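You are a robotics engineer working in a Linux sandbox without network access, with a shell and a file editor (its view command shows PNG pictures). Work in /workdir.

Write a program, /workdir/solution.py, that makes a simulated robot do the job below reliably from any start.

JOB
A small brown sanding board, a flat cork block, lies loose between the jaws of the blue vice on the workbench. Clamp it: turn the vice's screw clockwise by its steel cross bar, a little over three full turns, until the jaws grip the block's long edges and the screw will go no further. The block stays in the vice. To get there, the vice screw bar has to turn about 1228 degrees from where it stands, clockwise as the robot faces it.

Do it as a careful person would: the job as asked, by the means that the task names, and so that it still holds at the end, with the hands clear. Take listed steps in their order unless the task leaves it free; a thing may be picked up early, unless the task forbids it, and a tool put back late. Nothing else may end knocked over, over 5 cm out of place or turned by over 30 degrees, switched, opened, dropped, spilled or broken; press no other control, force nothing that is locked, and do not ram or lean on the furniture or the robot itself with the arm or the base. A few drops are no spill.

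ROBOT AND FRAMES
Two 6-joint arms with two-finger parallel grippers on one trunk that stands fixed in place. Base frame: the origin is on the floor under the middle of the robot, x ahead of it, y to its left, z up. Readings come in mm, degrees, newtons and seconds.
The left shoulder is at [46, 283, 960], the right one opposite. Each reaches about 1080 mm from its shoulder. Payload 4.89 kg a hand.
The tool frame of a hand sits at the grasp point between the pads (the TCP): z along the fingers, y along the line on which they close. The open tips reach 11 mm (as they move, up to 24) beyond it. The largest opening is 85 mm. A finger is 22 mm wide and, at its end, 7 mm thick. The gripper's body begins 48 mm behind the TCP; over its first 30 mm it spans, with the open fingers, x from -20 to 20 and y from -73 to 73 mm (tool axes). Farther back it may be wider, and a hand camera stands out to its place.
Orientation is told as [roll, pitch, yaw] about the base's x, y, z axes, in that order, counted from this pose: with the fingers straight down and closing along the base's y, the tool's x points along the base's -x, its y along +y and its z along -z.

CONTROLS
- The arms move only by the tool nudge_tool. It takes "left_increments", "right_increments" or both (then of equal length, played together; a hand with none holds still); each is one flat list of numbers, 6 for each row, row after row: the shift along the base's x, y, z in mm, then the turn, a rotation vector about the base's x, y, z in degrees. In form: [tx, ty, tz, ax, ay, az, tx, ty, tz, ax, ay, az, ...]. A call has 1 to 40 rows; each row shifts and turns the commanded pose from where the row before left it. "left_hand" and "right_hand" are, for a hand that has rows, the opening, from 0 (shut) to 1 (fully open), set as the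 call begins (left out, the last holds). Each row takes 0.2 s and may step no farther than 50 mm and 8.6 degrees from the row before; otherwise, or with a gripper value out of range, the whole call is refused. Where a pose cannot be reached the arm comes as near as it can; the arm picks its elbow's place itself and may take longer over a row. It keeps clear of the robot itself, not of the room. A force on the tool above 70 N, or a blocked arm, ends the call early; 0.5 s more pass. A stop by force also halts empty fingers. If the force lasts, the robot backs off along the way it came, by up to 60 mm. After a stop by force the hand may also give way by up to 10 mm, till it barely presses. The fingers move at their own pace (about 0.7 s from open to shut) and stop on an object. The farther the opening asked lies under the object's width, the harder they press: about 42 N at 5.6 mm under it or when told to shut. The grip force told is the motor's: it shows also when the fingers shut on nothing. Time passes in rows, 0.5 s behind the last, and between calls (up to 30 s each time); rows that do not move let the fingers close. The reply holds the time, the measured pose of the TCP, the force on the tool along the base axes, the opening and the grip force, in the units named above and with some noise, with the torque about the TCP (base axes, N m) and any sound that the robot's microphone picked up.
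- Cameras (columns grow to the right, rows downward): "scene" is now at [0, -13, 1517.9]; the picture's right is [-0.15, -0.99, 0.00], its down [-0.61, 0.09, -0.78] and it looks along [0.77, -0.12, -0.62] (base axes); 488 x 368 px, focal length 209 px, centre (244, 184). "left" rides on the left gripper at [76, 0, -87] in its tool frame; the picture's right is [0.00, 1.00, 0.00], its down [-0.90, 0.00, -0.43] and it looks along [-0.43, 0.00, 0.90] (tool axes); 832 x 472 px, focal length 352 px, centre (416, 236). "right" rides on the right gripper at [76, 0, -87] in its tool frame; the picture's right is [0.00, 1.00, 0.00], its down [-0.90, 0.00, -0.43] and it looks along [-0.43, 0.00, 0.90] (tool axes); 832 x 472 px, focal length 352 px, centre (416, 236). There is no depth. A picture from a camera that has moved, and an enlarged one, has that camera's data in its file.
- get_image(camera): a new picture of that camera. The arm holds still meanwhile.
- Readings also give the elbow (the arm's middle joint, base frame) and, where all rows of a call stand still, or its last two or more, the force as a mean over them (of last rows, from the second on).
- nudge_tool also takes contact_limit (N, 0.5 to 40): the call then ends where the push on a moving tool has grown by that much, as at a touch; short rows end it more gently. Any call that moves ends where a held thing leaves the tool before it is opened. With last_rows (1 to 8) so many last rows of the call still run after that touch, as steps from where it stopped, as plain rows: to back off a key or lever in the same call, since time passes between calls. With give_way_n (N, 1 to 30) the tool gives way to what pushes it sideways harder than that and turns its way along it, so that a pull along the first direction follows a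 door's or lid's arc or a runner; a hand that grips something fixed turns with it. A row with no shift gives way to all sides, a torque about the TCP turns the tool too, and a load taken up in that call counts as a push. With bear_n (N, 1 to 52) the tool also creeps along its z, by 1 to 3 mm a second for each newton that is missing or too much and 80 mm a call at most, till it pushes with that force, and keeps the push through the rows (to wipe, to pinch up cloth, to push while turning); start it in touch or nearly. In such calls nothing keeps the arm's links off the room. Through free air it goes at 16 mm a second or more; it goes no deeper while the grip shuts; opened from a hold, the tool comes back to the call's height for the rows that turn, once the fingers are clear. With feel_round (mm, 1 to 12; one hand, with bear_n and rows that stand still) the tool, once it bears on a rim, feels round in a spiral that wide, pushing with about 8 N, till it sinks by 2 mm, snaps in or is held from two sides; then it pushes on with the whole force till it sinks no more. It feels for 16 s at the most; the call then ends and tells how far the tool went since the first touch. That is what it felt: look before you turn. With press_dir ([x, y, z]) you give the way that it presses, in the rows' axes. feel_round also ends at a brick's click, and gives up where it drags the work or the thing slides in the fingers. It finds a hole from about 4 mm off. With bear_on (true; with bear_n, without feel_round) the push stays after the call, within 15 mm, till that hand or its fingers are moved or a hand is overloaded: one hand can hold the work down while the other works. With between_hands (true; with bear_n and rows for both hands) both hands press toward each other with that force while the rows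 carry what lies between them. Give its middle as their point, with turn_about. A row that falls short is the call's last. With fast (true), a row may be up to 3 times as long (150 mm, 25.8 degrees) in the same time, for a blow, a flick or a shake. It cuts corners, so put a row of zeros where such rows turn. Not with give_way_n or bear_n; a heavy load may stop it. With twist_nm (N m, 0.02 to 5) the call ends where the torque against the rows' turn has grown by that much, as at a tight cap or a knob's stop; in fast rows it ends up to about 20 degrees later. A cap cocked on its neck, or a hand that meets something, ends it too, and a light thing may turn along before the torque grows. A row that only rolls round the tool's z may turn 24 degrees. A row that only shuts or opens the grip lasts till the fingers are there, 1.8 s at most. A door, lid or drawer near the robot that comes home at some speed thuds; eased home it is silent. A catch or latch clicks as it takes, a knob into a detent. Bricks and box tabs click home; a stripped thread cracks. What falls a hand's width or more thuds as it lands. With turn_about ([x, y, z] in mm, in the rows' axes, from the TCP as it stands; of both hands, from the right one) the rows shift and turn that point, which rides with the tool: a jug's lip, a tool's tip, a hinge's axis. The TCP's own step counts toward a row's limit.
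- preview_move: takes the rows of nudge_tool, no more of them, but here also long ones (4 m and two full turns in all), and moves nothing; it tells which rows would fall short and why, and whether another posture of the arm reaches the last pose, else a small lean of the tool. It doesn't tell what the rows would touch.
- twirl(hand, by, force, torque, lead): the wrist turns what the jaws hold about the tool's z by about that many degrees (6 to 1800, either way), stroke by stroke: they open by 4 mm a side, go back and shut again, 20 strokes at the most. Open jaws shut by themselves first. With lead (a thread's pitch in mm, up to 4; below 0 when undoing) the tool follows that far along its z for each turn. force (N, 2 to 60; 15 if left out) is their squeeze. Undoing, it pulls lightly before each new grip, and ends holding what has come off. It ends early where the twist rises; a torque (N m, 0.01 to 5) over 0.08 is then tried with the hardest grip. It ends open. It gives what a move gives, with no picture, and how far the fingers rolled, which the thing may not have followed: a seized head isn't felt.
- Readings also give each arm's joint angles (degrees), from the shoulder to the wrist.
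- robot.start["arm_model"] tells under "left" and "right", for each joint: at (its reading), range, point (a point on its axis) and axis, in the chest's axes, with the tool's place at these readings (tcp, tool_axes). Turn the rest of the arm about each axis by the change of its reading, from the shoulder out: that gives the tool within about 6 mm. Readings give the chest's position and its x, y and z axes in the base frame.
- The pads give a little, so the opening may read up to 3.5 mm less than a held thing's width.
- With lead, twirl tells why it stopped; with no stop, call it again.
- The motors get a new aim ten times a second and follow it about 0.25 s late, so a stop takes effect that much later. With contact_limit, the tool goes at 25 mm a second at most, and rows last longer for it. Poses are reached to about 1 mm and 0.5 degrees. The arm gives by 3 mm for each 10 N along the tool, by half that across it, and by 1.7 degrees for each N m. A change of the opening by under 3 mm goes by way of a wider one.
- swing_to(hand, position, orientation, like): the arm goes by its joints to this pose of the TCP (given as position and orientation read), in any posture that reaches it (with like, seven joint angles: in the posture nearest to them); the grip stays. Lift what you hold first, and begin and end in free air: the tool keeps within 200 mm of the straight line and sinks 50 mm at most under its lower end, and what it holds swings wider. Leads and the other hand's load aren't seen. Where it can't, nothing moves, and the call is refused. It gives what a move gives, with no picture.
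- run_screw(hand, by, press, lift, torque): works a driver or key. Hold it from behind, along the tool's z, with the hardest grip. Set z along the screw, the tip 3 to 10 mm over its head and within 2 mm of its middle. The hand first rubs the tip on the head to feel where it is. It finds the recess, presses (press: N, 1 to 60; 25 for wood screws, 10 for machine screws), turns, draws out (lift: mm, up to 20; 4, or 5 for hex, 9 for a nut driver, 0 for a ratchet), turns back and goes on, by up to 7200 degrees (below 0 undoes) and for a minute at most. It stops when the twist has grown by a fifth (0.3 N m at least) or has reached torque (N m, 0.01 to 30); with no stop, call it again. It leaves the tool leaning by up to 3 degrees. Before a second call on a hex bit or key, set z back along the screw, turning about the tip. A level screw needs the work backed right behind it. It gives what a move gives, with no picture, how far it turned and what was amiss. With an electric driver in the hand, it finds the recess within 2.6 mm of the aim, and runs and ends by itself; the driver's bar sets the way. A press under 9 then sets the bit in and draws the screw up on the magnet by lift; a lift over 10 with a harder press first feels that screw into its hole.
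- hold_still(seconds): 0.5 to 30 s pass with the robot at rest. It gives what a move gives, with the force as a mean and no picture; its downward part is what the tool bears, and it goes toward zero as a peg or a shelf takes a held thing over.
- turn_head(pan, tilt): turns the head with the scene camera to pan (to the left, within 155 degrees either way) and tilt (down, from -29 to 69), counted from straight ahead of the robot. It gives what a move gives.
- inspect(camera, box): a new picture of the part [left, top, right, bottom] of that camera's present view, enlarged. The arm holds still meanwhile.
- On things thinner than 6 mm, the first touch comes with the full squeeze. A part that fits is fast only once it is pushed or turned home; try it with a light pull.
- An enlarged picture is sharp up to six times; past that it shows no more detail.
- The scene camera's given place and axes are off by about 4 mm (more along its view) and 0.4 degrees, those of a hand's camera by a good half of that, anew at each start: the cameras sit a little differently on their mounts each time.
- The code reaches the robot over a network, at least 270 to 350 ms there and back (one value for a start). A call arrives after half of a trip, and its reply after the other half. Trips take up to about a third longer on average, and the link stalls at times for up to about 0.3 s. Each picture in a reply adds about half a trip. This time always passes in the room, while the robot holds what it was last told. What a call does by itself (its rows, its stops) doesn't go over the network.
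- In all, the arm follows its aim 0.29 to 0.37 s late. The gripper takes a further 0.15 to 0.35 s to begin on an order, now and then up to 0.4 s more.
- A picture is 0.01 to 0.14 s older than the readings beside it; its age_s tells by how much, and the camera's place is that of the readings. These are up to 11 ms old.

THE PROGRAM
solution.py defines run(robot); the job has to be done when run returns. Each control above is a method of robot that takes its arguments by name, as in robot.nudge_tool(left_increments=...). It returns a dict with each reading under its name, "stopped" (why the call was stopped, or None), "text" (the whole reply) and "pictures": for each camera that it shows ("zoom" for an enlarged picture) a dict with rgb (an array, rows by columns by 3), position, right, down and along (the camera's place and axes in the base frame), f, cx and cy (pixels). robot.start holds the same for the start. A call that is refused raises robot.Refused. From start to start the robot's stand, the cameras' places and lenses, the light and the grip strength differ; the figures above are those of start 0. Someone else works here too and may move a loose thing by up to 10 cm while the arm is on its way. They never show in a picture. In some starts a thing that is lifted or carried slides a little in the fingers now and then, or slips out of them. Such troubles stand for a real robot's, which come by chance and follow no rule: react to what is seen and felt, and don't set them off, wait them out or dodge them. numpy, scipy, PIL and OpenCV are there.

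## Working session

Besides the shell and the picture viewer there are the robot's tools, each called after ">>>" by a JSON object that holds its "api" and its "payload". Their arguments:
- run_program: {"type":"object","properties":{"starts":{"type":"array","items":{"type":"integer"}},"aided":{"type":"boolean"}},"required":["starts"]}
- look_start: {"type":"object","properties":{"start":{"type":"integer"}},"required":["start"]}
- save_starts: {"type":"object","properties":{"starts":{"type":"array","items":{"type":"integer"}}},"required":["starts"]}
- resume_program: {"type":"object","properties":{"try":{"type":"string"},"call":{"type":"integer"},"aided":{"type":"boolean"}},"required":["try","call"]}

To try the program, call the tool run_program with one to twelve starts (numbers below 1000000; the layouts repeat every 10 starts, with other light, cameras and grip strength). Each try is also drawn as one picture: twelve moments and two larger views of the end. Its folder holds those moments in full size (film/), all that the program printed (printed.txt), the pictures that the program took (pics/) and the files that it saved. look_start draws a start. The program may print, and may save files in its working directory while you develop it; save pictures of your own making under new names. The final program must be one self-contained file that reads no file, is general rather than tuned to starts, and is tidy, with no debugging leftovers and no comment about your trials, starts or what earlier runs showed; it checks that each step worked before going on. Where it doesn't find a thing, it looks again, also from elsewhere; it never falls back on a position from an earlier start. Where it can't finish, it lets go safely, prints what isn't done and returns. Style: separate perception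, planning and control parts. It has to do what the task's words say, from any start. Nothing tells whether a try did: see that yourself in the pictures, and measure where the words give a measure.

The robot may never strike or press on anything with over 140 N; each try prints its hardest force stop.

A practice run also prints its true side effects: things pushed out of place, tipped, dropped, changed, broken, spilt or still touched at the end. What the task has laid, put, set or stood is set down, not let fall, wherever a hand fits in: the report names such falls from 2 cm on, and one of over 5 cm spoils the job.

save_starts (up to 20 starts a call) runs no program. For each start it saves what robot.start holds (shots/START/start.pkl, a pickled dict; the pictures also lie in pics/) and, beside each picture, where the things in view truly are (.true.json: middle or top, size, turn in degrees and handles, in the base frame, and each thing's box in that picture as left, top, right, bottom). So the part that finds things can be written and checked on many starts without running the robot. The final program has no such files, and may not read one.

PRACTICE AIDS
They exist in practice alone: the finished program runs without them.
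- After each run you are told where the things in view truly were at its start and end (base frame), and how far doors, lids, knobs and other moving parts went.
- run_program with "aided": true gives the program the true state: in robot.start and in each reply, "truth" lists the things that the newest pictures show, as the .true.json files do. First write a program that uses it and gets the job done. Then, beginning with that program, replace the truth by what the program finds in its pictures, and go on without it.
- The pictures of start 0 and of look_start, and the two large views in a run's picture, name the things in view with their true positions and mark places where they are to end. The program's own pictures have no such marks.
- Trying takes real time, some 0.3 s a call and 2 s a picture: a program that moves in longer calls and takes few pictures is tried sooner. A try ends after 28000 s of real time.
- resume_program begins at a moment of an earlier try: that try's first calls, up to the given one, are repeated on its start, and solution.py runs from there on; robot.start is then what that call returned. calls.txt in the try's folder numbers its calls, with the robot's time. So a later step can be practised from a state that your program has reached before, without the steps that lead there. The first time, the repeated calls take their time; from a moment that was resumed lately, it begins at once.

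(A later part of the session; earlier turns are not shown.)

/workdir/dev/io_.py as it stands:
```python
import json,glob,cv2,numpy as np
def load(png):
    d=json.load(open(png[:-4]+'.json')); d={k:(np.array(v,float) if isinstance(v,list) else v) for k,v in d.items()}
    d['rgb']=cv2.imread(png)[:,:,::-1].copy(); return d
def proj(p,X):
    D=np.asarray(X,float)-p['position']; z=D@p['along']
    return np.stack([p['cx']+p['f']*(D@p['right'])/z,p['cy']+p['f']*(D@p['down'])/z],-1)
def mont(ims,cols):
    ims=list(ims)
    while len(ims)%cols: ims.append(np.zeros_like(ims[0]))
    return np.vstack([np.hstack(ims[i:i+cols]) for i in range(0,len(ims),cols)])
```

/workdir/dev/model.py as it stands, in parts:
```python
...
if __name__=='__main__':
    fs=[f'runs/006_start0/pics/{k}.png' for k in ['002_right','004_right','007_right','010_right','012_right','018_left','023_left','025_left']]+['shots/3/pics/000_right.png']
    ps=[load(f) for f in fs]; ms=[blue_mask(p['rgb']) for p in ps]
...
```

View /workdir/dev/g.png

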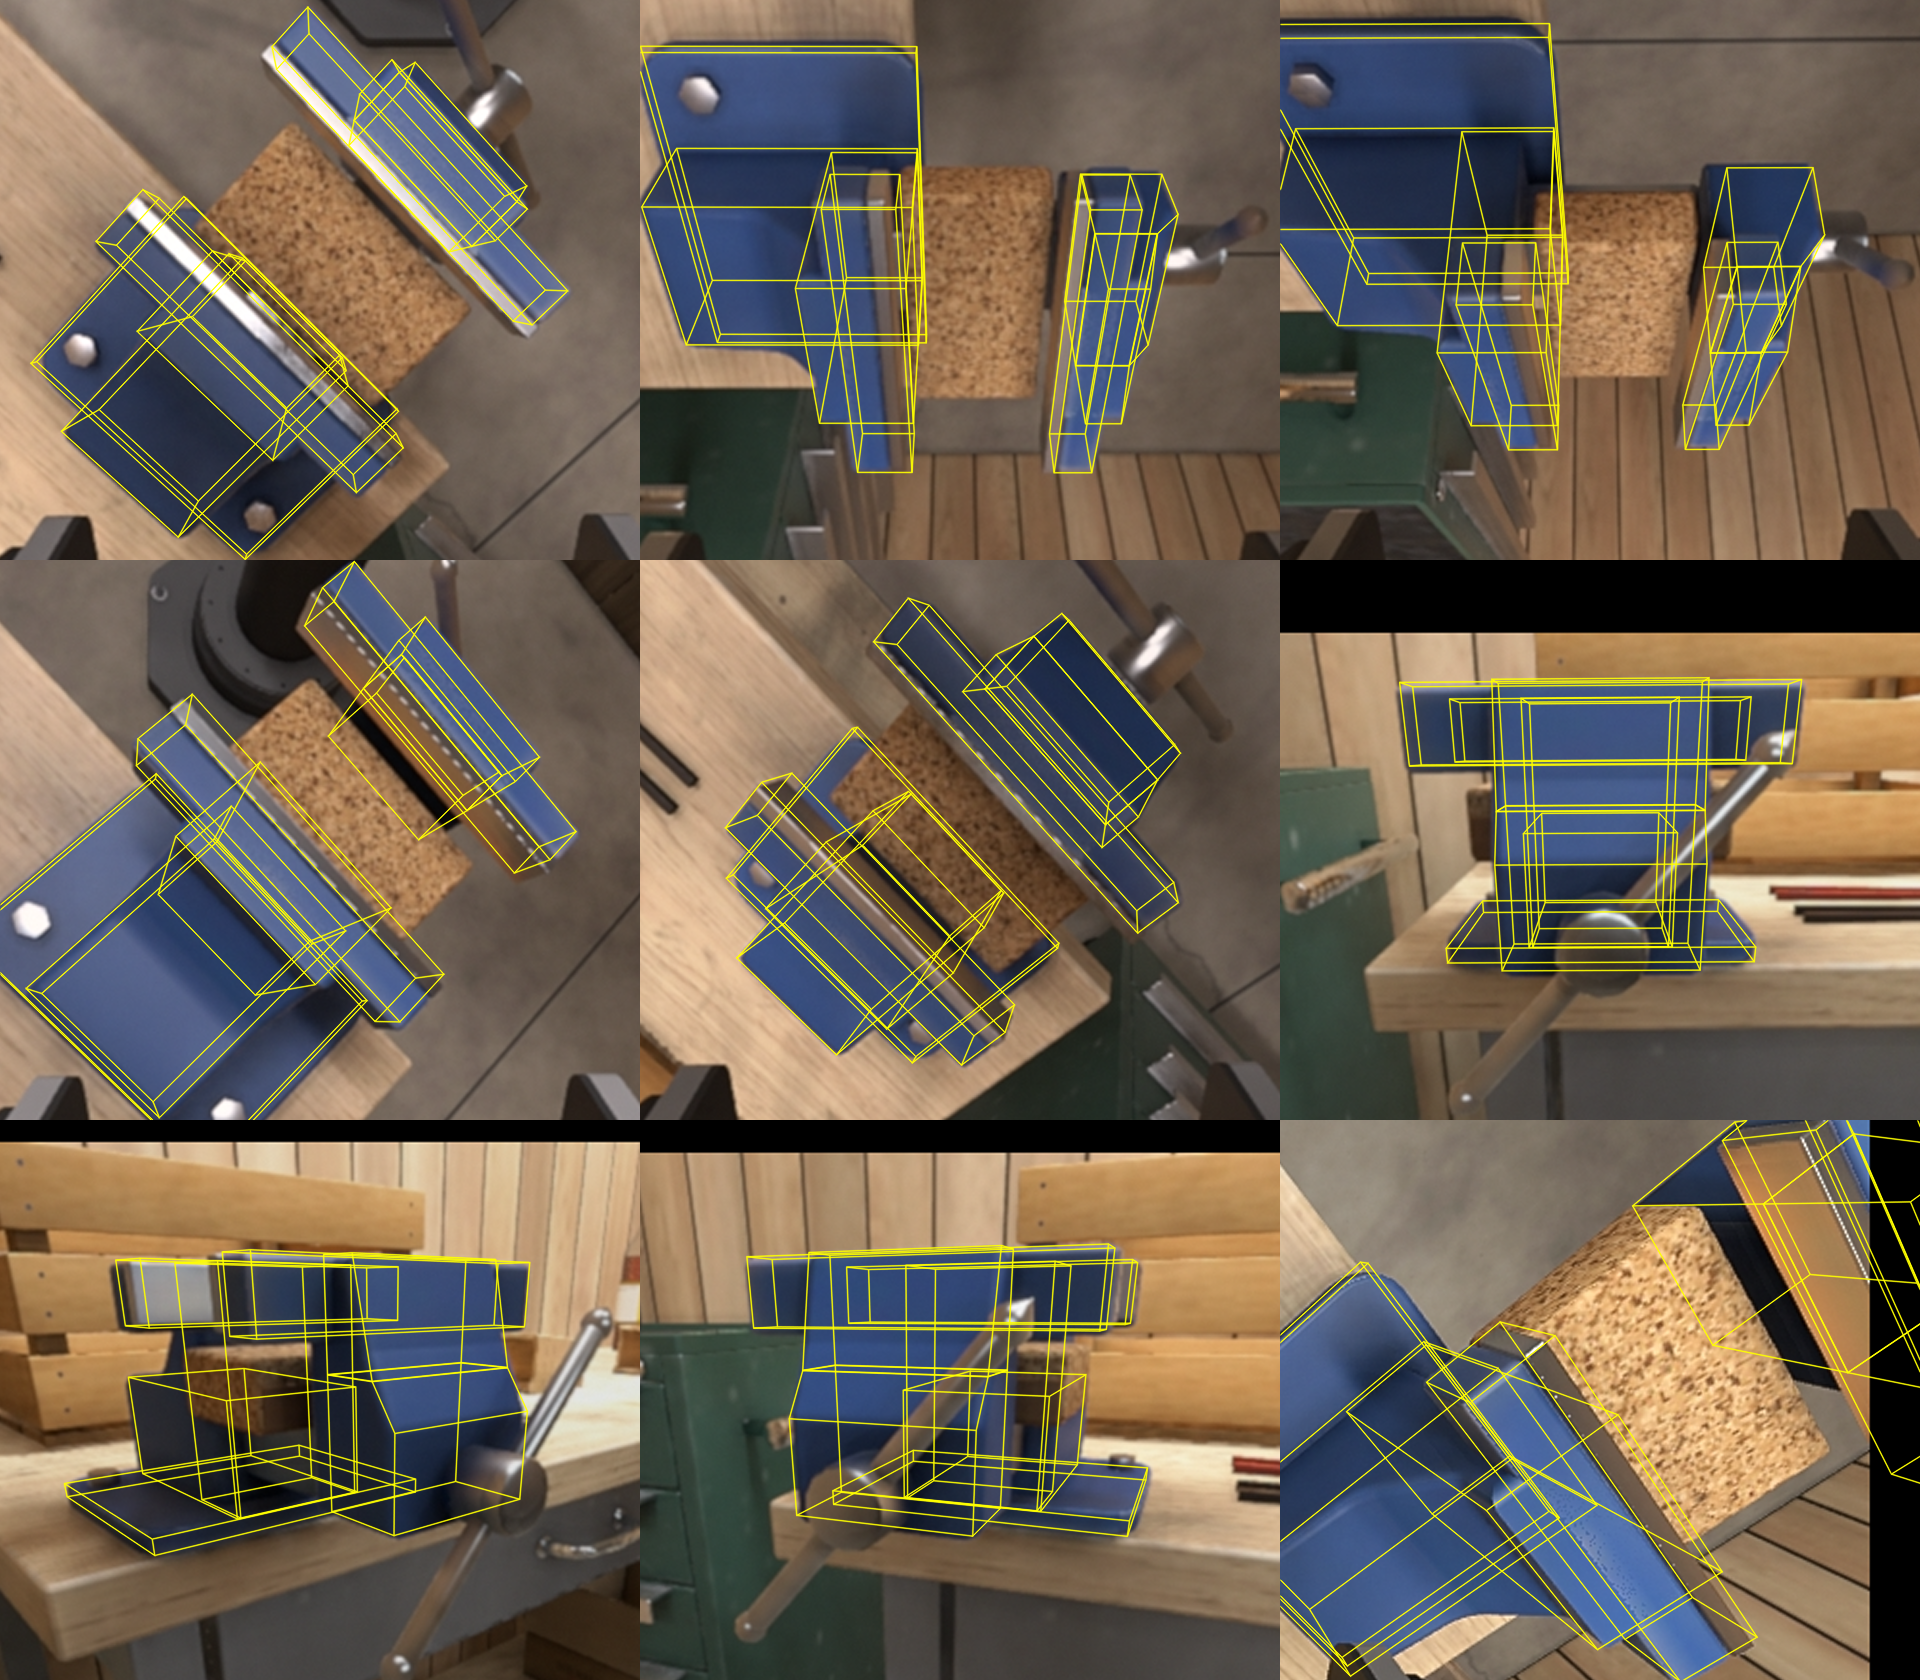

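```bash
cd /workdir; cat > dev/p1_head.py <<'E'
"""Clamp the cork block in the bench vice by turning the screw's cross bar clockwise.

The vice is found by fitting its shape to the blue in the pictures, the bar by its outline.
One hand watches from above. The other takes the bar near an end, winds it round half a turn
at a time until it resists, and then pulls it tight. Lengths are in mm, angles in degrees.
"""
import itertools
from dataclasses import dataclass, replace

import cv2
import numpy as np
from scipy.ndimage import map_coordinates
from scipy.optimize import minimize
from scipy.spatial.transform import Rotation

UP = np.array([0.0, 0.0, 1.0])

# The job
EXPECTED_TURN = 1228.0
TURN_TOLERANCE = 45.0

# The vice and the block
SCREW_LEAD = 6.0            # travel of the jaw for each turn
JAW_TO_BAR = 71.0           # from the face of the moving jaw's plate out to the bar
JAW_RECESS = 18.0           # under the plates the jaws stand this much farther apart
BLUE_AREA = 15000.0         # about what the vice shows of its paint from any side
BAR_RADIUS = 5.0
BALL_AT, BALL_RADIUS = 77.0, 6.5
HUB_RADIUS, HUB_FRONT = 15.0, 13.0
BLOCK_LENGTH, BLOCK_WIDTH = 110.0, 62.0
BLOCK_FOOT, BLOCK_TOP = 16.0, 46.0      # above the screw's axis


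class Unfinished(Exception):
    """The job cannot go on; the message says why."""


def unit(vector):
    return np.asarray(vector, float) / np.linalg.norm(vector)


def turn_about(axis, degrees):
    return Rotation.from_rotvec(unit(axis) * degrees, degrees=True).as_matrix()


def wrap(angle, low, span=360.0):
    return (angle - low) % span + low


@dataclass(frozen=True)
class Vice:
    origin: np.ndarray      # on the screw's axis, in the plane of the fixed jaw's plate
    yaw: float              # of the way in which the screw sticks out
    gap: float              # between the jaws' plates

    @property
    def axes(self):
        """Rows: out along the screw, along the jaws, up."""
        return turn_about(UP, self.yaw).T

    def place(self, points):
        return self.origin + np.asarray(points, float) @ self.axes

    @property
    def screw(self):
        return Screw(self.place([self.gap + JAW_TO_BAR, 0, 0]), self.axes[0], 0.0)


@dataclass(frozen=True)
class Screw:
    hub: np.ndarray         # where the bar crosses the screw's axis
    out: np.ndarray         # along the axis, away from the vice
    angle: float            # of one end of the bar, clockwise from straight up

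    @property
    def spoke(self):
        return turn_about(-self.out, self.angle) @ UP

    def turned(self, degrees):
        return Screw(self.hub - self.out * SCREW_LEAD * degrees / 360.0, self.out, self.angle + degrees)

    def angle_to(self, point):
        """How far the bar has to turn to point at this place."""
        arm = point - self.hub
        return float(np.degrees(np.arctan2(np.cross(arm, self.spoke) @ self.out, arm @ self.spoke)))


E
cat > dev/p2_perc.py <<'E'
# ------------------------------------------------------------------------------ perception

class View:
    """A picture with its camera, its colours freed from the cast of light and camera."""

    def __init__(self, picture, on_hand):
        self.eye = np.asarray(picture["position"], float)
        self.axes = np.array([picture["right"], picture["down"], picture["along"]], float)
        self.f = float(picture["f"])
        self.centre = np.array([picture["cx"], picture["cy"]], float) - 0.5
        self.tone = np.log(cv2.GaussianBlur(np.asarray(picture["rgb"], np.float32), (0, 0), 0.8) + 8)

        red, green, blue = self.tone.transpose(2, 0, 1)
        over_green, over_red = blue - green, blue - red
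        low, high = np.percentile(over_red, [60, 80])
        grey = (over_red >= low) & (over_red <= high)
        over_green -= np.median(over_green[grey])
        over_red -= np.median(over_red[grey])
        self.warmth = -over_red
        self.blue = (over_green > 0.2) & (over_red > 0.3) & (over_green > 0.4 * over_red)

        self.clear = np.ones_like(self.blue)
        if on_hand:     # the open fingers fill the lower corners
            rows, columns = np.indices(self.blue.shape)
            across, down = (columns - self.centre[0]) / self.f, (rows - self.centre[1]) / self.f
            self.clear = (down < 0.12) | ((np.abs(across) < 0.29) & (down < 0.6))

    def project(self, points):
        local = (np.asarray(points) - self.eye) @ self.axes.T
        return self.centre + self.f * local[..., :2] / np.maximum(local[..., 2:], 1.0)

    def ray(self, pixel):
        return np.append((pixel - self.centre) / self.f, 1.0) @ self.axes

    def sample(self, image, points):
        """The image's values where these places show; 0 outside of it."""
        pixels = self.project(points)
        return map_coordinates(image, [pixels[..., 1], pixels[..., 0]], output=np.float32, order=1)


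def prism(profile, half_width):
    return np.array([[out, side * half_width, up] for out, up in profile for side in (-1, 1)], float)


def slab(back, front, half_width, foot, top):
    return prism([(back, foot), (front, foot), (front, top), (back, top)], half_width)


# Convex parts in the vice's own axes: corners, whether painted blue, share in the jaw's travel.
VICE_PARTS = [
    (slab(-120, 5, 82, -45, -35), True, 0.0),                                   # base
    (slab(-113, -11, 38, -35, 21), True, 0.0),                                  # tail
    (slab(-38, -11, 37, 21, 79), True, 0.0),                                    # fixed jaw
    (slab(-24, -7, 69, 53, 79), True, 0.0),
    (slab(-7, 0, 69, 53, 79), False, 0.0),
    (prism([(7, -14), (55, -14), (55, 23), (43, 39), (7, 39)], 36), True, 1.0),  # moving jaw
    (prism([(7, 39), (43, 39), (33, 79), (7, 79)], 36), True, 1.0),
    (slab(7, 24, 69, 53, 79), True, 1.0),
    (slab(0, 7, 69, 53, 79), False, 1.0),
    (slab(55, 84, 13, -13, 13), False, 1.0),                                    # hub
    (slab(-33, 29, 55, BLOCK_FOOT, BLOCK_TOP), False, 0.5),                     # block
]


def vice_parts(vice):
    return [(vice.place(corners + [share * vice.gap, 0, 0]), painted) for corners, painted, share in VICE_PARTS]


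class Silhouette:
    """The blue around a guessed vice in one view, to compare drawings of the vice with."""

    def __init__(self, view, guess, size):
        self.view = view
        pixels = view.project(np.vstack([corners for corners, _ in vice_parts(guess)]))
        extent = np.ptp(pixels, axis=0).max()
        self.corner = pixels.min(axis=0) - 0.25 * extent
        self.scale = size / extent
        shape = tuple(int(side) for side in (np.ptp(pixels, axis=0) + 0.5 * extent) * self.scale)
        warp = np.column_stack([np.eye(2), -self.corner]) * self.scale
        self.clear = cv2.warpAffine(view.clear.astype(np.float32), warp, shape) > 0.5
        self.blue = (cv2.warpAffine(view.blue.astype(np.float32), warp, shape) > 0.5) & self.clear

    def overlap(self, parts):
        drawing = np.zeros(self.blue.shape, np.uint8)
        for corners, painted in sorted(parts, key=lambda part: -np.linalg.norm(part[0].mean(axis=0) - self.view.eye)):
            pixels = np.clip((self.view.project(corners) - self.corner) * self.scale, -2000, 2000)
            cv2.fillConvexPoly(drawing, cv2.convexHull((pixels * 16).astype(np.int32)), int(painted), shift=4)
        drawn = drawing.view(bool) & self.clear
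        return np.count_nonzero(drawn & self.blue) / max(np.count_nonzero(drawn | self.blue), 1)


def climb(score, steps, tries):
    """The offsets from zero at which the score is highest, and that score."""
    simplex = np.vstack([np.zeros(len(steps)), np.diag(steps)])
    found = minimize(lambda offsets: -score(offsets), simplex[0], method="Nelder-Mead",
                     options={"initial_simplex": simplex, "maxfev": tries, "xatol": 0.05, "fatol": 1e-4})
    return found.x, -found.fun


def fit_vice(views, guess, reach=6.0, size=260, tries=300, rounds=2):
    """The vice near the guess that best covers the blue in all views, and its overlap (0 to 1)."""
    vice, overlap = guess, 0.0
    for _ in range(rounds):
        silhouettes = [Silhouette(view, vice, size) for view in views]

        def shifted(offsets, start=vice):
            return Vice(start.origin + offsets[:3] @ views[0].axes, start.yaw + offsets[3],
                        float(np.clip(start.gap + offsets[4], 0.0, 100.0)))

        def score(offsets):
            parts = vice_parts(shifted(offsets))
            return np.mean([silhouette.overlap(parts) for silhouette in silhouettes])

        offsets, overlap = climb(score, np.array([1, 1, 2, 0.5, 1]) * reach, tries)
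        vice = shifted(offsets)
    return vice, overlap


def blue_patches(view):
    """Boxes [left, top, right, bottom] round the blue things in a view, the largest first."""
    joined = cv2.dilate(view.blue.astype(np.uint8), np.ones((7, 7), np.uint8))
    count, labels, stats, _ = cv2.connectedComponentsWithStats(joined)
    areas = np.bincount(labels[view.blue], minlength=count)
    return [np.append(stats[i, :2], stats[i, :2] + stats[i, 2:4]) for i in np.argsort(-areas) if i and areas[i] >= 60]


def recognise_vice(view):
    """The vice that best explains the main blue patch in a view, and its overlap (0 to 1)."""
    patches = blue_patches(view)
    if not patches:
        return None, 0.0
    rows, columns = np.nonzero(view.blue)
    depth = view.f * np.sqrt(BLUE_AREA / len(rows))
    middle = view.eye + depth * view.ray(np.array([columns.mean(), rows.mean()]))
    drafts = [fit_vice([view], Vice(middle - 20 * UP, yaw, 50.0), reach=25.0, size=70, tries=120, rounds=1)
              for yaw in range(0, 360, 30)]
    drafts.sort(key=lambda draft: -draft[1])
    return max((fit_vice([view], vice, reach=15.0, size=160) for vice, _ in drafts[:3]), key=lambda fit: fit[1])


E
cat > dev/t1.py <<'E'
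exec(open('dev/p1_head.py').read()+open('dev/p2_perc.py').read())
import pickle,json,time
for i in range(20):
    s=pickle.load(open(f'shots/{i}/start.pkl','rb'))
    b=[t for t in json.load(open(f'shots/{i}/pics/000_scene.true.json'))['things'] if t['name']=='vice screw bar'][0]
    p=dict(s['pictures']['scene']); v=View(p,False); B=blue_patches(v)
    c=(B[0][:2]+B[0][2:])/2; h=(B[0][2:]-B[0][:2]).max(); k=4
    M=np.array([[k,0,244-k*c[0]],[0,k,184-k*c[1]]],float)
    p['rgb']=cv2.warpAffine(p['rgb'],M,(488,368),flags=cv2.INTER_CUBIC); p['f']*=k; p['cx']=k*(p['cx']-.5)+M[0,2]+.5; p['cy']=k*(p['cy']-.5)+M[1,2]+.5
    t=time.time(); vice,o=recognise_vice(View(p,False))
    print(i,len(B),B[0],np.round(vice.screw.hub-b['centre']),round(vice.yaw,1),round(vice.gap,1),round(o,2),round(time.time()-t,1))
E
python3 dev/t1.py
```

```text
Traceback (most recent call last):
  File "/workdir/dev/t1.py", line 11, in <module>
    print(i,len(B),B[0],np.round(vice.screw.hub-b['centre']),round(vice.yaw,1),round(vice.gap,1),round(o,2),round(time.time()-t,1))
                                 ^^^^^^^^^^
AttributeError: 'NoneType' object has no attribute 'screw'
```

```bash
cd /workdir; cat > dev/t2.py <<'E'
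exec(open('dev/p1_head.py').read()+open('dev/p2_perc.py').read())
import pickle,json,time
from io_ import mont
ims=[]
for i in range(0,20,2):
    s=pickle.load(open(f'shots/{i}/start.pkl','rb'))
    p=dict(s['pictures']['scene']); v=View(p,False); B=blue_patches(v); print(i,B)
    im=p['rgb'].copy(); im[v.blue]=(255,0,255); ims.append(cv2.resize(im,None,fx=.7,fy=.7))
cv2.imwrite('dev/g.png',mont(ims,5)[:,:,::-1])
E
python3 dev/t2.py
```

```text
0 [array([446, 202, 488, 329], dtype=int32), array([230, 168, 290, 222], dtype=int32), array([ 60, 114, 116, 153], dtype=int32), array([292, 103, 341, 142], dtype=int32), array([329, 346, 355, 368], dtype=int32), array([ 89,  87, 130, 110], dtype=int32), array([388, 174, 422, 198], dtype=int32), array([272,  80, 306, 100], dtype=int32)]
2 [array([219,  95, 285, 155], dtype=int32), array([397,  98, 420, 124], dtype=int32)]
4 [array([213,  96, 289, 160], dtype=int32), array([419, 105, 460, 134], dtype=int32)]
6 [array([234, 124, 298, 182], dtype=int32)]
8 [array([221, 151, 277, 200], dtype=int32), array([368, 153, 398, 174], dtype=int32)]
10 [array([190, 129, 253, 184], dtype=int32), array([343, 117, 373, 137], dtype=int32)]
12 [array([404, 162, 488, 299], dtype=int32), array([243, 176, 299, 228], dtype=int32), array([313, 107, 358, 143], dtype=int32), array([ 81, 127, 133, 167], dtype=int32), array([109, 101, 145, 121], dtype=int32), array([332, 346, 360, 368], dtype=int32), array([301,  87, 333, 105], dtype=int32), array([450, 352, 488, 368], dtype=int32)]
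14 [array([366,  92, 452, 188], dtype=int32), array([221, 116, 282, 169], dtype=int32), array([320, 285, 354, 340], dtype=int32)]
16 [array([236, 148, 295, 200], dtype=int32), array([461, 199, 488, 281], dtype=int32), array([395, 156, 429, 180], dtype=int32), array([ 85,  78, 126, 122], dtype=int32), array([330, 330, 366, 368], dtype=int32), array([278,  54, 314,  73], dtype=int32)]
18 [array([266, 159, 338, 222], dtype=int32), array([392,  64, 462, 116], dtype=int32), array([ 84,  48, 133, 112], dtype=int32), array([374,  32, 423,  60], dtype=int32), array([117, 335, 134, 368], dtype=int32), array([  8, 330,  46, 368], dtype=int32)]
```

View /workdir/dev/g.png

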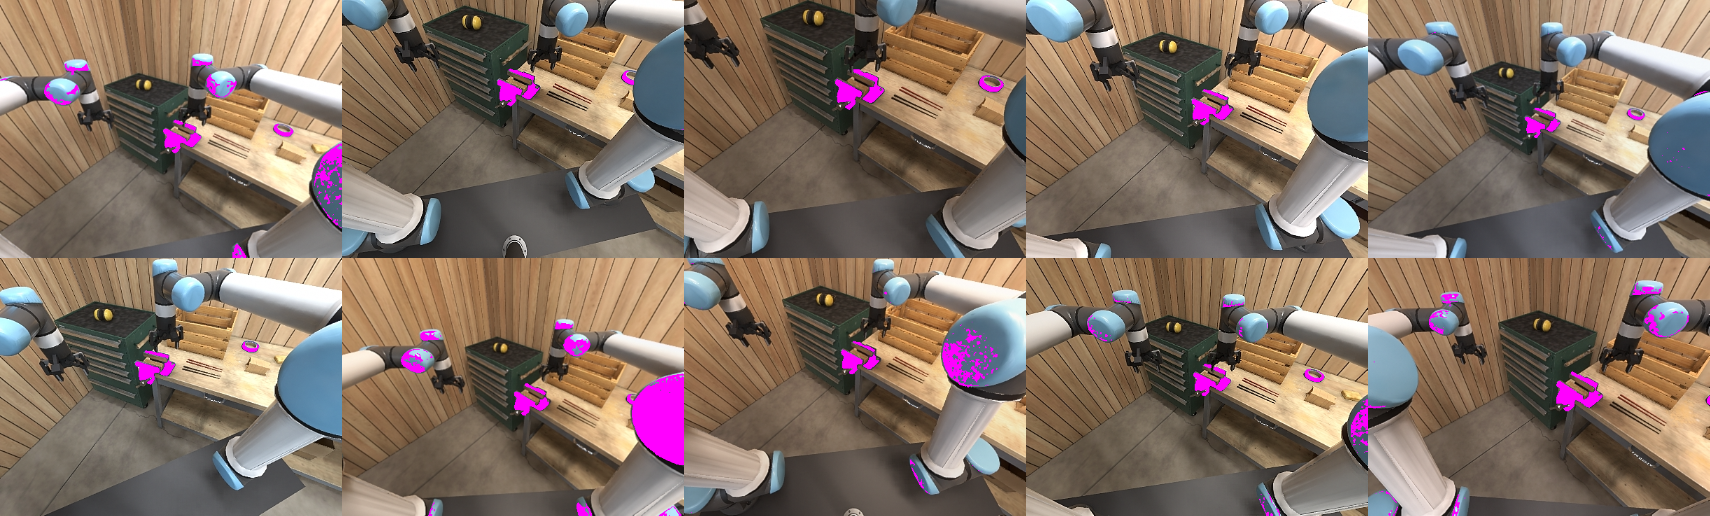

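```bash
cd /workdir; cat > dev/t2.py <<'E'
exec(open('dev/p1_head.py').read()+open('dev/p2_perc.py').read())
import pickle,json,time
np.set_printoptions(precision=2,suppress=True,linewidth=200)
for i in range(0,20):
    s=pickle.load(open(f'shots/{i}/start.pkl','rb'))
    T={t['name']:t for t in json.load(open(f'shots/{i}/pics/000_scene.true.json'))['things']}
    vice=Vice(np.array(T['vice screw bar']['centre'])-unit([-1,1,0])*134.8,135,63.8)
    out=[]
    for cam in ('scene','right'):
        v=View(s['pictures'][cam],cam!='scene'); r,g,b=v.tone.transpose(2,0,1); og,orr=b-g,b-r
        lo,hi=np.percentile(orr,[60,80]); gr=(orr>=lo)&(orr<=hi); w=np.median(og[gr]),np.median(orr[gr]); og=og-w[0]; orr=orr-w[1]
        d=np.zeros(v.blue.shape,np.uint8); hull=d.copy()
        for c,p in sorted(vice_parts(vice),key=lambda q:-np.linalg.norm(q[0].mean(0)-v.eye)):
            cv2.fillConvexPoly(d,cv2.convexHull(v.project(c).astype(np.int32)),int(p));cv2.fillConvexPoly(hull,cv2.convexHull(v.project(c).astype(np.int32)),1)
        m=(cv2.erode(d,np.ones((5,5)))>0)&v.clear; cap=(orr>0.4)&(og<0.55*orr)&(cv2.dilate(hull,np.ones((15,15)))==0)
        out+=[np.array(w),np.percentile(og[m],[10,50]),np.percentile(orr[m],[10,50]),np.percentile(og[m]/orr[m],[10,50])]
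        if cam=='scene': out+=['cap',np.percentile(og[cap],[50,95]),np.percentile(og[cap]/orr[cap],[50,95]),'|']
    print(i,*out)
E
python3 dev/t2.py
```

```text
0 [-0.09 -0.16] [0.36 0.53] [0.52 0.89] [0.55 0.59] cap [0.23 0.27] [0.4  0.44] | [-0.11 -0.24] [0.42 0.53] [0.66 0.9 ] [0.57 0.59]
1 [-0.07 -0.12] [0.24 0.45] [0.31 0.77] [0.55 0.59] cap [0.22 0.26] [0.38 0.43] | [-0.15 -0.27] [0.4 0.5] [0.64 0.84] [0.57 0.59]
2 [-0.02 -0.05] [0.19 0.42] [0.31 0.75] [0.52 0.55] cap [0.17 0.2 ] [0.35 0.37] | [-0.11 -0.19] [0.35 0.47] [0.55 0.8 ] [0.57 0.59]
3 [-0.06 -0.1 ] [0.37 0.48] [0.58 0.82] [0.55 0.59] cap [0.2  0.25] [0.4  0.43] | [-0.16 -0.26] [0.4  0.53] [0.62 0.9 ] [0.56 0.59]
4 [-0.05 -0.13] [0.32 0.44] [0.5  0.76] [0.54 0.58] cap [0.17 0.21] [0.35 0.37] | [-0.15 -0.3 ] [0.4  0.51] [0.63 0.86] [0.57 0.59]
5 [-0.13 -0.27] [0.39 0.5 ] [0.63 0.86] [0.55 0.59] cap [0.2  0.27] [0.38 0.42] | [-0.13 -0.24] [0.35 0.5 ] [0.54 0.83] [0.57 0.6 ]
6 [-0.01 -0.05] [0.31 0.42] [0.5  0.72] [0.54 0.58] cap [0.15 0.18] [0.33 0.36] | [-0.1 -0.2] [0.32 0.48] [0.49 0.82] [0.57 0.59]
7 [-0.2  -0.39] [0.43 0.52] [0.69 0.89] [0.55 0.58] cap [0.29 0.33] [0.43 0.46] | [-0.27 -0.63] [0.41 0.52] [0.65 0.87] [0.57 0.59]
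8 [0.02 0.02] [0.31 0.45] [0.45 0.76] [0.56 0.6 ] cap [0.19 0.21] [0.37 0.4 ] | [-0.07 -0.13] [0.37 0.49] [0.57 0.82] [0.57 0.6 ]
9 [-0.11 -0.18] [0.4  0.54] [0.62 0.93] [0.55 0.58] cap [0.24 0.28] [0.41 0.44] | [-0.15 -0.28] [0.23 0.51] [0.32 0.87] [0.55 0.58]
10 [0.01 0.02] [0.31 0.43] [0.48 0.75] [0.55 0.58] cap [0.19 0.2 ] [0.34 0.36] | [-0.09 -0.17] [0.4  0.51] [0.64 0.87] [0.57 0.59]
11 [-0.14 -0.23] [0.43 0.53] [0.69 0.92] [0.55 0.58] cap [0.24 0.3 ] [0.41 0.46] | [-0.19 -0.41] [0.4  0.51] [0.62 0.85] [0.57 0.6 ]
12 [-0.15 -0.28] [0.41 0.5 ] [0.64 0.84] [0.54 0.59] cap [0.27 0.29] [0.43 0.45] | [-0.17 -0.32] [0.36 0.46] [0.58 0.78] [0.56 0.59]
13 [-0.11 -0.21] [0.35 0.47] [0.54 0.79] [0.55 0.59] cap [0.24 0.27] [0.39 0.41] | [-0.17 -0.3 ] [0.42 0.51] [0.68 0.87] [0.57 0.59]
14 [-0.07 -0.17] [0.28 0.41] [0.42 0.69] [0.55 0.58] cap [0.21 0.25] [0.37 0.41] | [-0.15 -0.31] [0.33 0.43] [0.53 0.72] [0.56 0.6 ]
15 [-0.02 -0.08] [0.32 0.42] [0.5  0.73] [0.53 0.58] cap [0.19 0.23] [0.36 0.39] | [-0.14 -0.29] [0.33 0.46] [0.5  0.78] [0.57 0.6 ]
16 [-0.11 -0.19] [0.36 0.5 ] [0.57 0.86] [0.55 0.58] cap [0.22 0.26] [0.39 0.42] | [-0.18 -0.31] [0.4  0.52] [0.63 0.88] [0.57 0.59]
17 [-0.14 -0.23] [0.41 0.52] [0.64 0.9 ] [0.56 0.59] cap [0.26 0.32] [0.41 0.46] | [-0.09 -0.18] [0.39 0.48] [0.62 0.81] [0.57 0.59]
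18 [-0.1  -0.21] [0.39 0.51] [0.61 0.86] [0.55 0.59] cap [0.2  0.26] [0.39 0.42] | [-0.11 -0.23] [0.17 0.48] [0.23 0.81] [0.57 0.6 ]
19 [0.04 0.04] [0.33 0.43] [0.54 0.77] [0.54 0.56] cap [0.13 0.18] [0.3  0.34] | [-0.09 -0.18] [0.41 0.51] [0.65 0.86] [0.57 0.59]
```

```bash
cd /workdir; sed -i 's/(over_green > 0.4 \* over_red)/(over_green > 0.49 * over_red)/' dev/p2_perc.py; python3 dev/t1.py
cat > dev/p3_bar.py <<'E'
class Outline:
    """The edges in one view, to compare outlines of the bar with."""

    def __init__(self, view, blur):
        self.view = view
        tone = cv2.GaussianBlur(view.tone, (0, 0), blur)
        across, down = (cv2.Sobel(tone, cv2.CV_32F, *order) * view.clear[..., None] / 8 for order in ((1, 0), (0, 1)))
        self.tensor = [(a * b).sum(axis=2) for a, b in ((across, across), (across, down), (down, down))]

    def strength(self, points, outward):
        """For each place, from 0 to 1, how clearly an edge runs there across the outward way."""
        normal = self.view.project(points + outward) - self.view.project(points)
        x, y = normal.T / np.linalg.norm(normal, axis=1)
        xx, xy, yy = (self.view.sample(image, points) for image in self.tensor)
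        slope = np.sqrt(np.maximum(xx * x * x + 2 * xy * x * y + yy * y * y, 0))
        along = np.sqrt(np.maximum(xx + yy - slope ** 2, 0))
        return slope / (slope + 2 * along + 0.08)

    def match(self, screw):
        """How well the shaft's two sides, the end balls and the hub's rim lie on edges."""
        eye, spoke = self.view.eye, screw.spoke
        stations = np.linspace(HUB_RADIUS + 7, BALL_AT - 9, 16)
        shaft = screw.hub + np.outer(np.append(stations, -stations), spoke)
        side = np.tile(unit(np.cross(spoke, screw.hub - eye)), (len(shaft), 1))
        sides = [self.strength(shaft + way * side * BAR_RADIUS, side) for way in (-1, 1)]

        phases = np.linspace(0, 2 * np.pi, 32, endpoint=False)
        circle = np.column_stack([np.cos(phases), np.sin(phases)])
        rim = circle @ [spoke, np.cross(screw.out, spoke)]
        hub = self.strength(screw.hub + screw.out * HUB_FRONT + rim * HUB_RADIUS, rim)

        balls = []
        for ball in (screw.hub + spoke * BALL_AT, screw.hub - spoke * BALL_AT):
            rim = circle @ [side[0], unit(np.cross(side[0], ball - eye))]
            balls.append(self.strength(ball + rim * BALL_RADIUS, rim))
        return 0.6 * np.sqrt(sides[0] * sides[1]).mean() + 0.3 * hub.mean() + 0.1 * np.mean(balls)


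def fit_bar(views, guess):
    """The screw with the bar's true place and angle, and how far its match stands out (from 1 up)."""
    outlines = [Outline(view, 1.0) for view in views]
    axes = np.array([guess.out, np.cross(UP, guess.out), UP])

    def match(screw):
        return np.mean([outline.match(screw) for outline in outlines])

    def shifted(offsets, angle):
        return Screw(guess.hub + offsets[:3] @ axes, guess.out, angle + offsets[3])

    angles = np.arange(0.0, 180.0, 2.0)
    sweep = [match(replace(guess, angle=angle)) for angle in angles]
    angle = angles[np.argmax(sweep)]
    fits = [climb(lambda offsets: match(shifted(offsets, angle)), np.array([3.0, 2.0 * a, 2.0 * b, 2.0 * a * b]), 200)
            for a, b in itertools.product((-1, 1), repeat=2)]
    offsets, best = max(fits, key=lambda fit: fit[1])
    return shifted(offsets, angle), best / np.median(sweep)


def cork_in_vice(view, vice):
    """From above: the length of cork along the jaws, and the share of the gap that it fills."""
    out, along = np.meshgrid(np.arange(4.0, vice.gap - 4.0), np.arange(-130.0, 130.0), indexing="ij")
    points = vice.place(np.stack([out, along, np.full_like(out, BLOCK_TOP)], axis=-1))
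    light = view.sample(view.tone[..., 1], points)
    speckle = np.abs(cv2.GaussianBlur(light, (0, 0), 0.7) - cv2.GaussianBlur(light, (0, 0), 3.0))
    cork = (view.sample(view.warmth, points) > 0.3) & (cv2.medianBlur(cv2.blur(speckle, (5, 5)), 5) > 0.015)
    covered = cork.mean(axis=0) > 0.4
    middle = covered & (np.abs(along[0]) < 35)
    return float(covered.sum()), float(cork[:, middle].mean()) if middle.any() else 0.0


E
cat > dev/t3.py <<'E'
exec(open('dev/p1_head.py').read()+open('dev/p2_perc.py').read()+open('dev/p3_bar.py').read())
from io_ import load
import time
c=np.array([540.2,-87.7,926]); V=Vice(c-unit([-1,1,0])*134.8,135,63.8)
L=lambda r,k: View(load(f'runs/{r}_start0/pics/{k}.png'),True)
top=[L('006','002_right'),L('006','004_right')]
v,o=fit_vice(top,Vice(V.origin+[10,-8,12],130,55)); print(v,o,v.screw.hub-c)
fr=[L('004','007_left'),L('004','010_left'),L('004','005_left')]
v,o=fit_vice(top+fr,v); print(v,o,v.screw.hub-c)
t=time.time(); s,q=fit_bar(fr,v.screw); print(s,q,s.hub-c,time.time()-t)
print(cork_in_vice(top[0],v),cork_in_vice(top[1],v))
e=[L('004','154_right')]; v2,o=fit_vice(e,replace(v,gap=50)); print(v2,o,cork_in_vice(e[0],v2))
E
python3 dev/t3.py
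```

```text
0 2 [230 169 290 222] [ 28.   2. -16.] 135.7 70.8 0.8 1.6
1 2 [265 130 334 187] [  4.   7. -14.] 136.1 70.8 0.81 1.6
2 2 [219  96 285 154] [10. -9. -1.] 135.9 70.7 0.84 1.5
3 1 [167 175 239 237] [ 20.  -0. -21.] 135.4 71.6 0.81 1.5
4 2 [213  96 289 159] [ 14.  -3. -10.] 135.2 71.0 0.85 1.6
5 1 [267 150 343 216] [ 12.  -4. -13.] 135.1 70.1 0.8 1.8
6 1 [234 125 298 182] [ 19.   2. -16.] 135.1 68.3 0.82 1.6
7 4 [188 187 251 236] [ 17.  -1. -13.] 135.0 69.0 0.84 1.5
8 2 [221 151 277 200] [ 14.  -4. -24.] 135.3 71.2 0.83 1.6
9 1 [226 172 281 220] [ 22.  -6. -11.] 135.2 70.3 0.82 1.6
10 2 [190 130 253 183] [ 12.  -2. -18.] 135.4 72.4 0.82 1.5
11 2 [263 181 324 232] [ 20.   2. -22.] 135.2 73.3 0.83 1.5
12 2 [243 177 299 228] [ 15.  -0. -18.] 135.8 69.6 0.79 1.6
13 2 [163 153 235 213] [ 19.   3. -11.] 135.2 72.7 0.83 1.6
14 1 [221 116 282 169] [ 5.  6. -8.] 136.5 70.4 0.78 1.6
15 1 [173 123 234 174] [-4. -1. -4.] 136.5 70.5 0.82 1.5
16 2 [236 149 295 200] [  6.   1. -12.] 134.9 70.3 0.84 1.5
17 2 [249 186 311 238] [ 5.  6. -6.] 136.2 67.4 0.83 1.7
18 1 [266 160 338 222] [10. -7. -8.] 136.2 70.3 0.84 1.5
19 2 [269 117 325 166] [ 20.  -4. -11.] 135.0 70.5 0.84 1.6
Vice(origin=array([ 636.65901196, -182.57308476,  925.04103955]), yaw=np.float64(135.2742678466803), gap=64.69486702502249) 0.9355182693586548 [ 0.0500479   0.61727384 -0.95896045]
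Vice(origin=array([ 636.02358104, -183.67372921,  924.94495589]), yaw=np.float64(135.42581380282783), gap=65.3897739896889) 0.8551587221604493 [-1.33262683 -0.25099564 -1.05504411]
Screw(hub=array([537.8388523 , -87.99967611, 926.39223472]), out=array([-0.71234232,  0.70183219,  0.        ]), angle=np.float64(41.942862680800616)) 2.1000934828137714 [-2.3611477  -0.29967611  0.39223472] 1.4527232646942139
(108.0, 0.9922538730634682) (119.0, 0.9655172413793104)
Vice(origin=array([ 637.70615921, -182.29766677,  924.76035845]), yaw=np.float64(135.22289779930006), gap=46.034523818436504) 0.9432287596293402 (114.0, 0.966183574879227)
```

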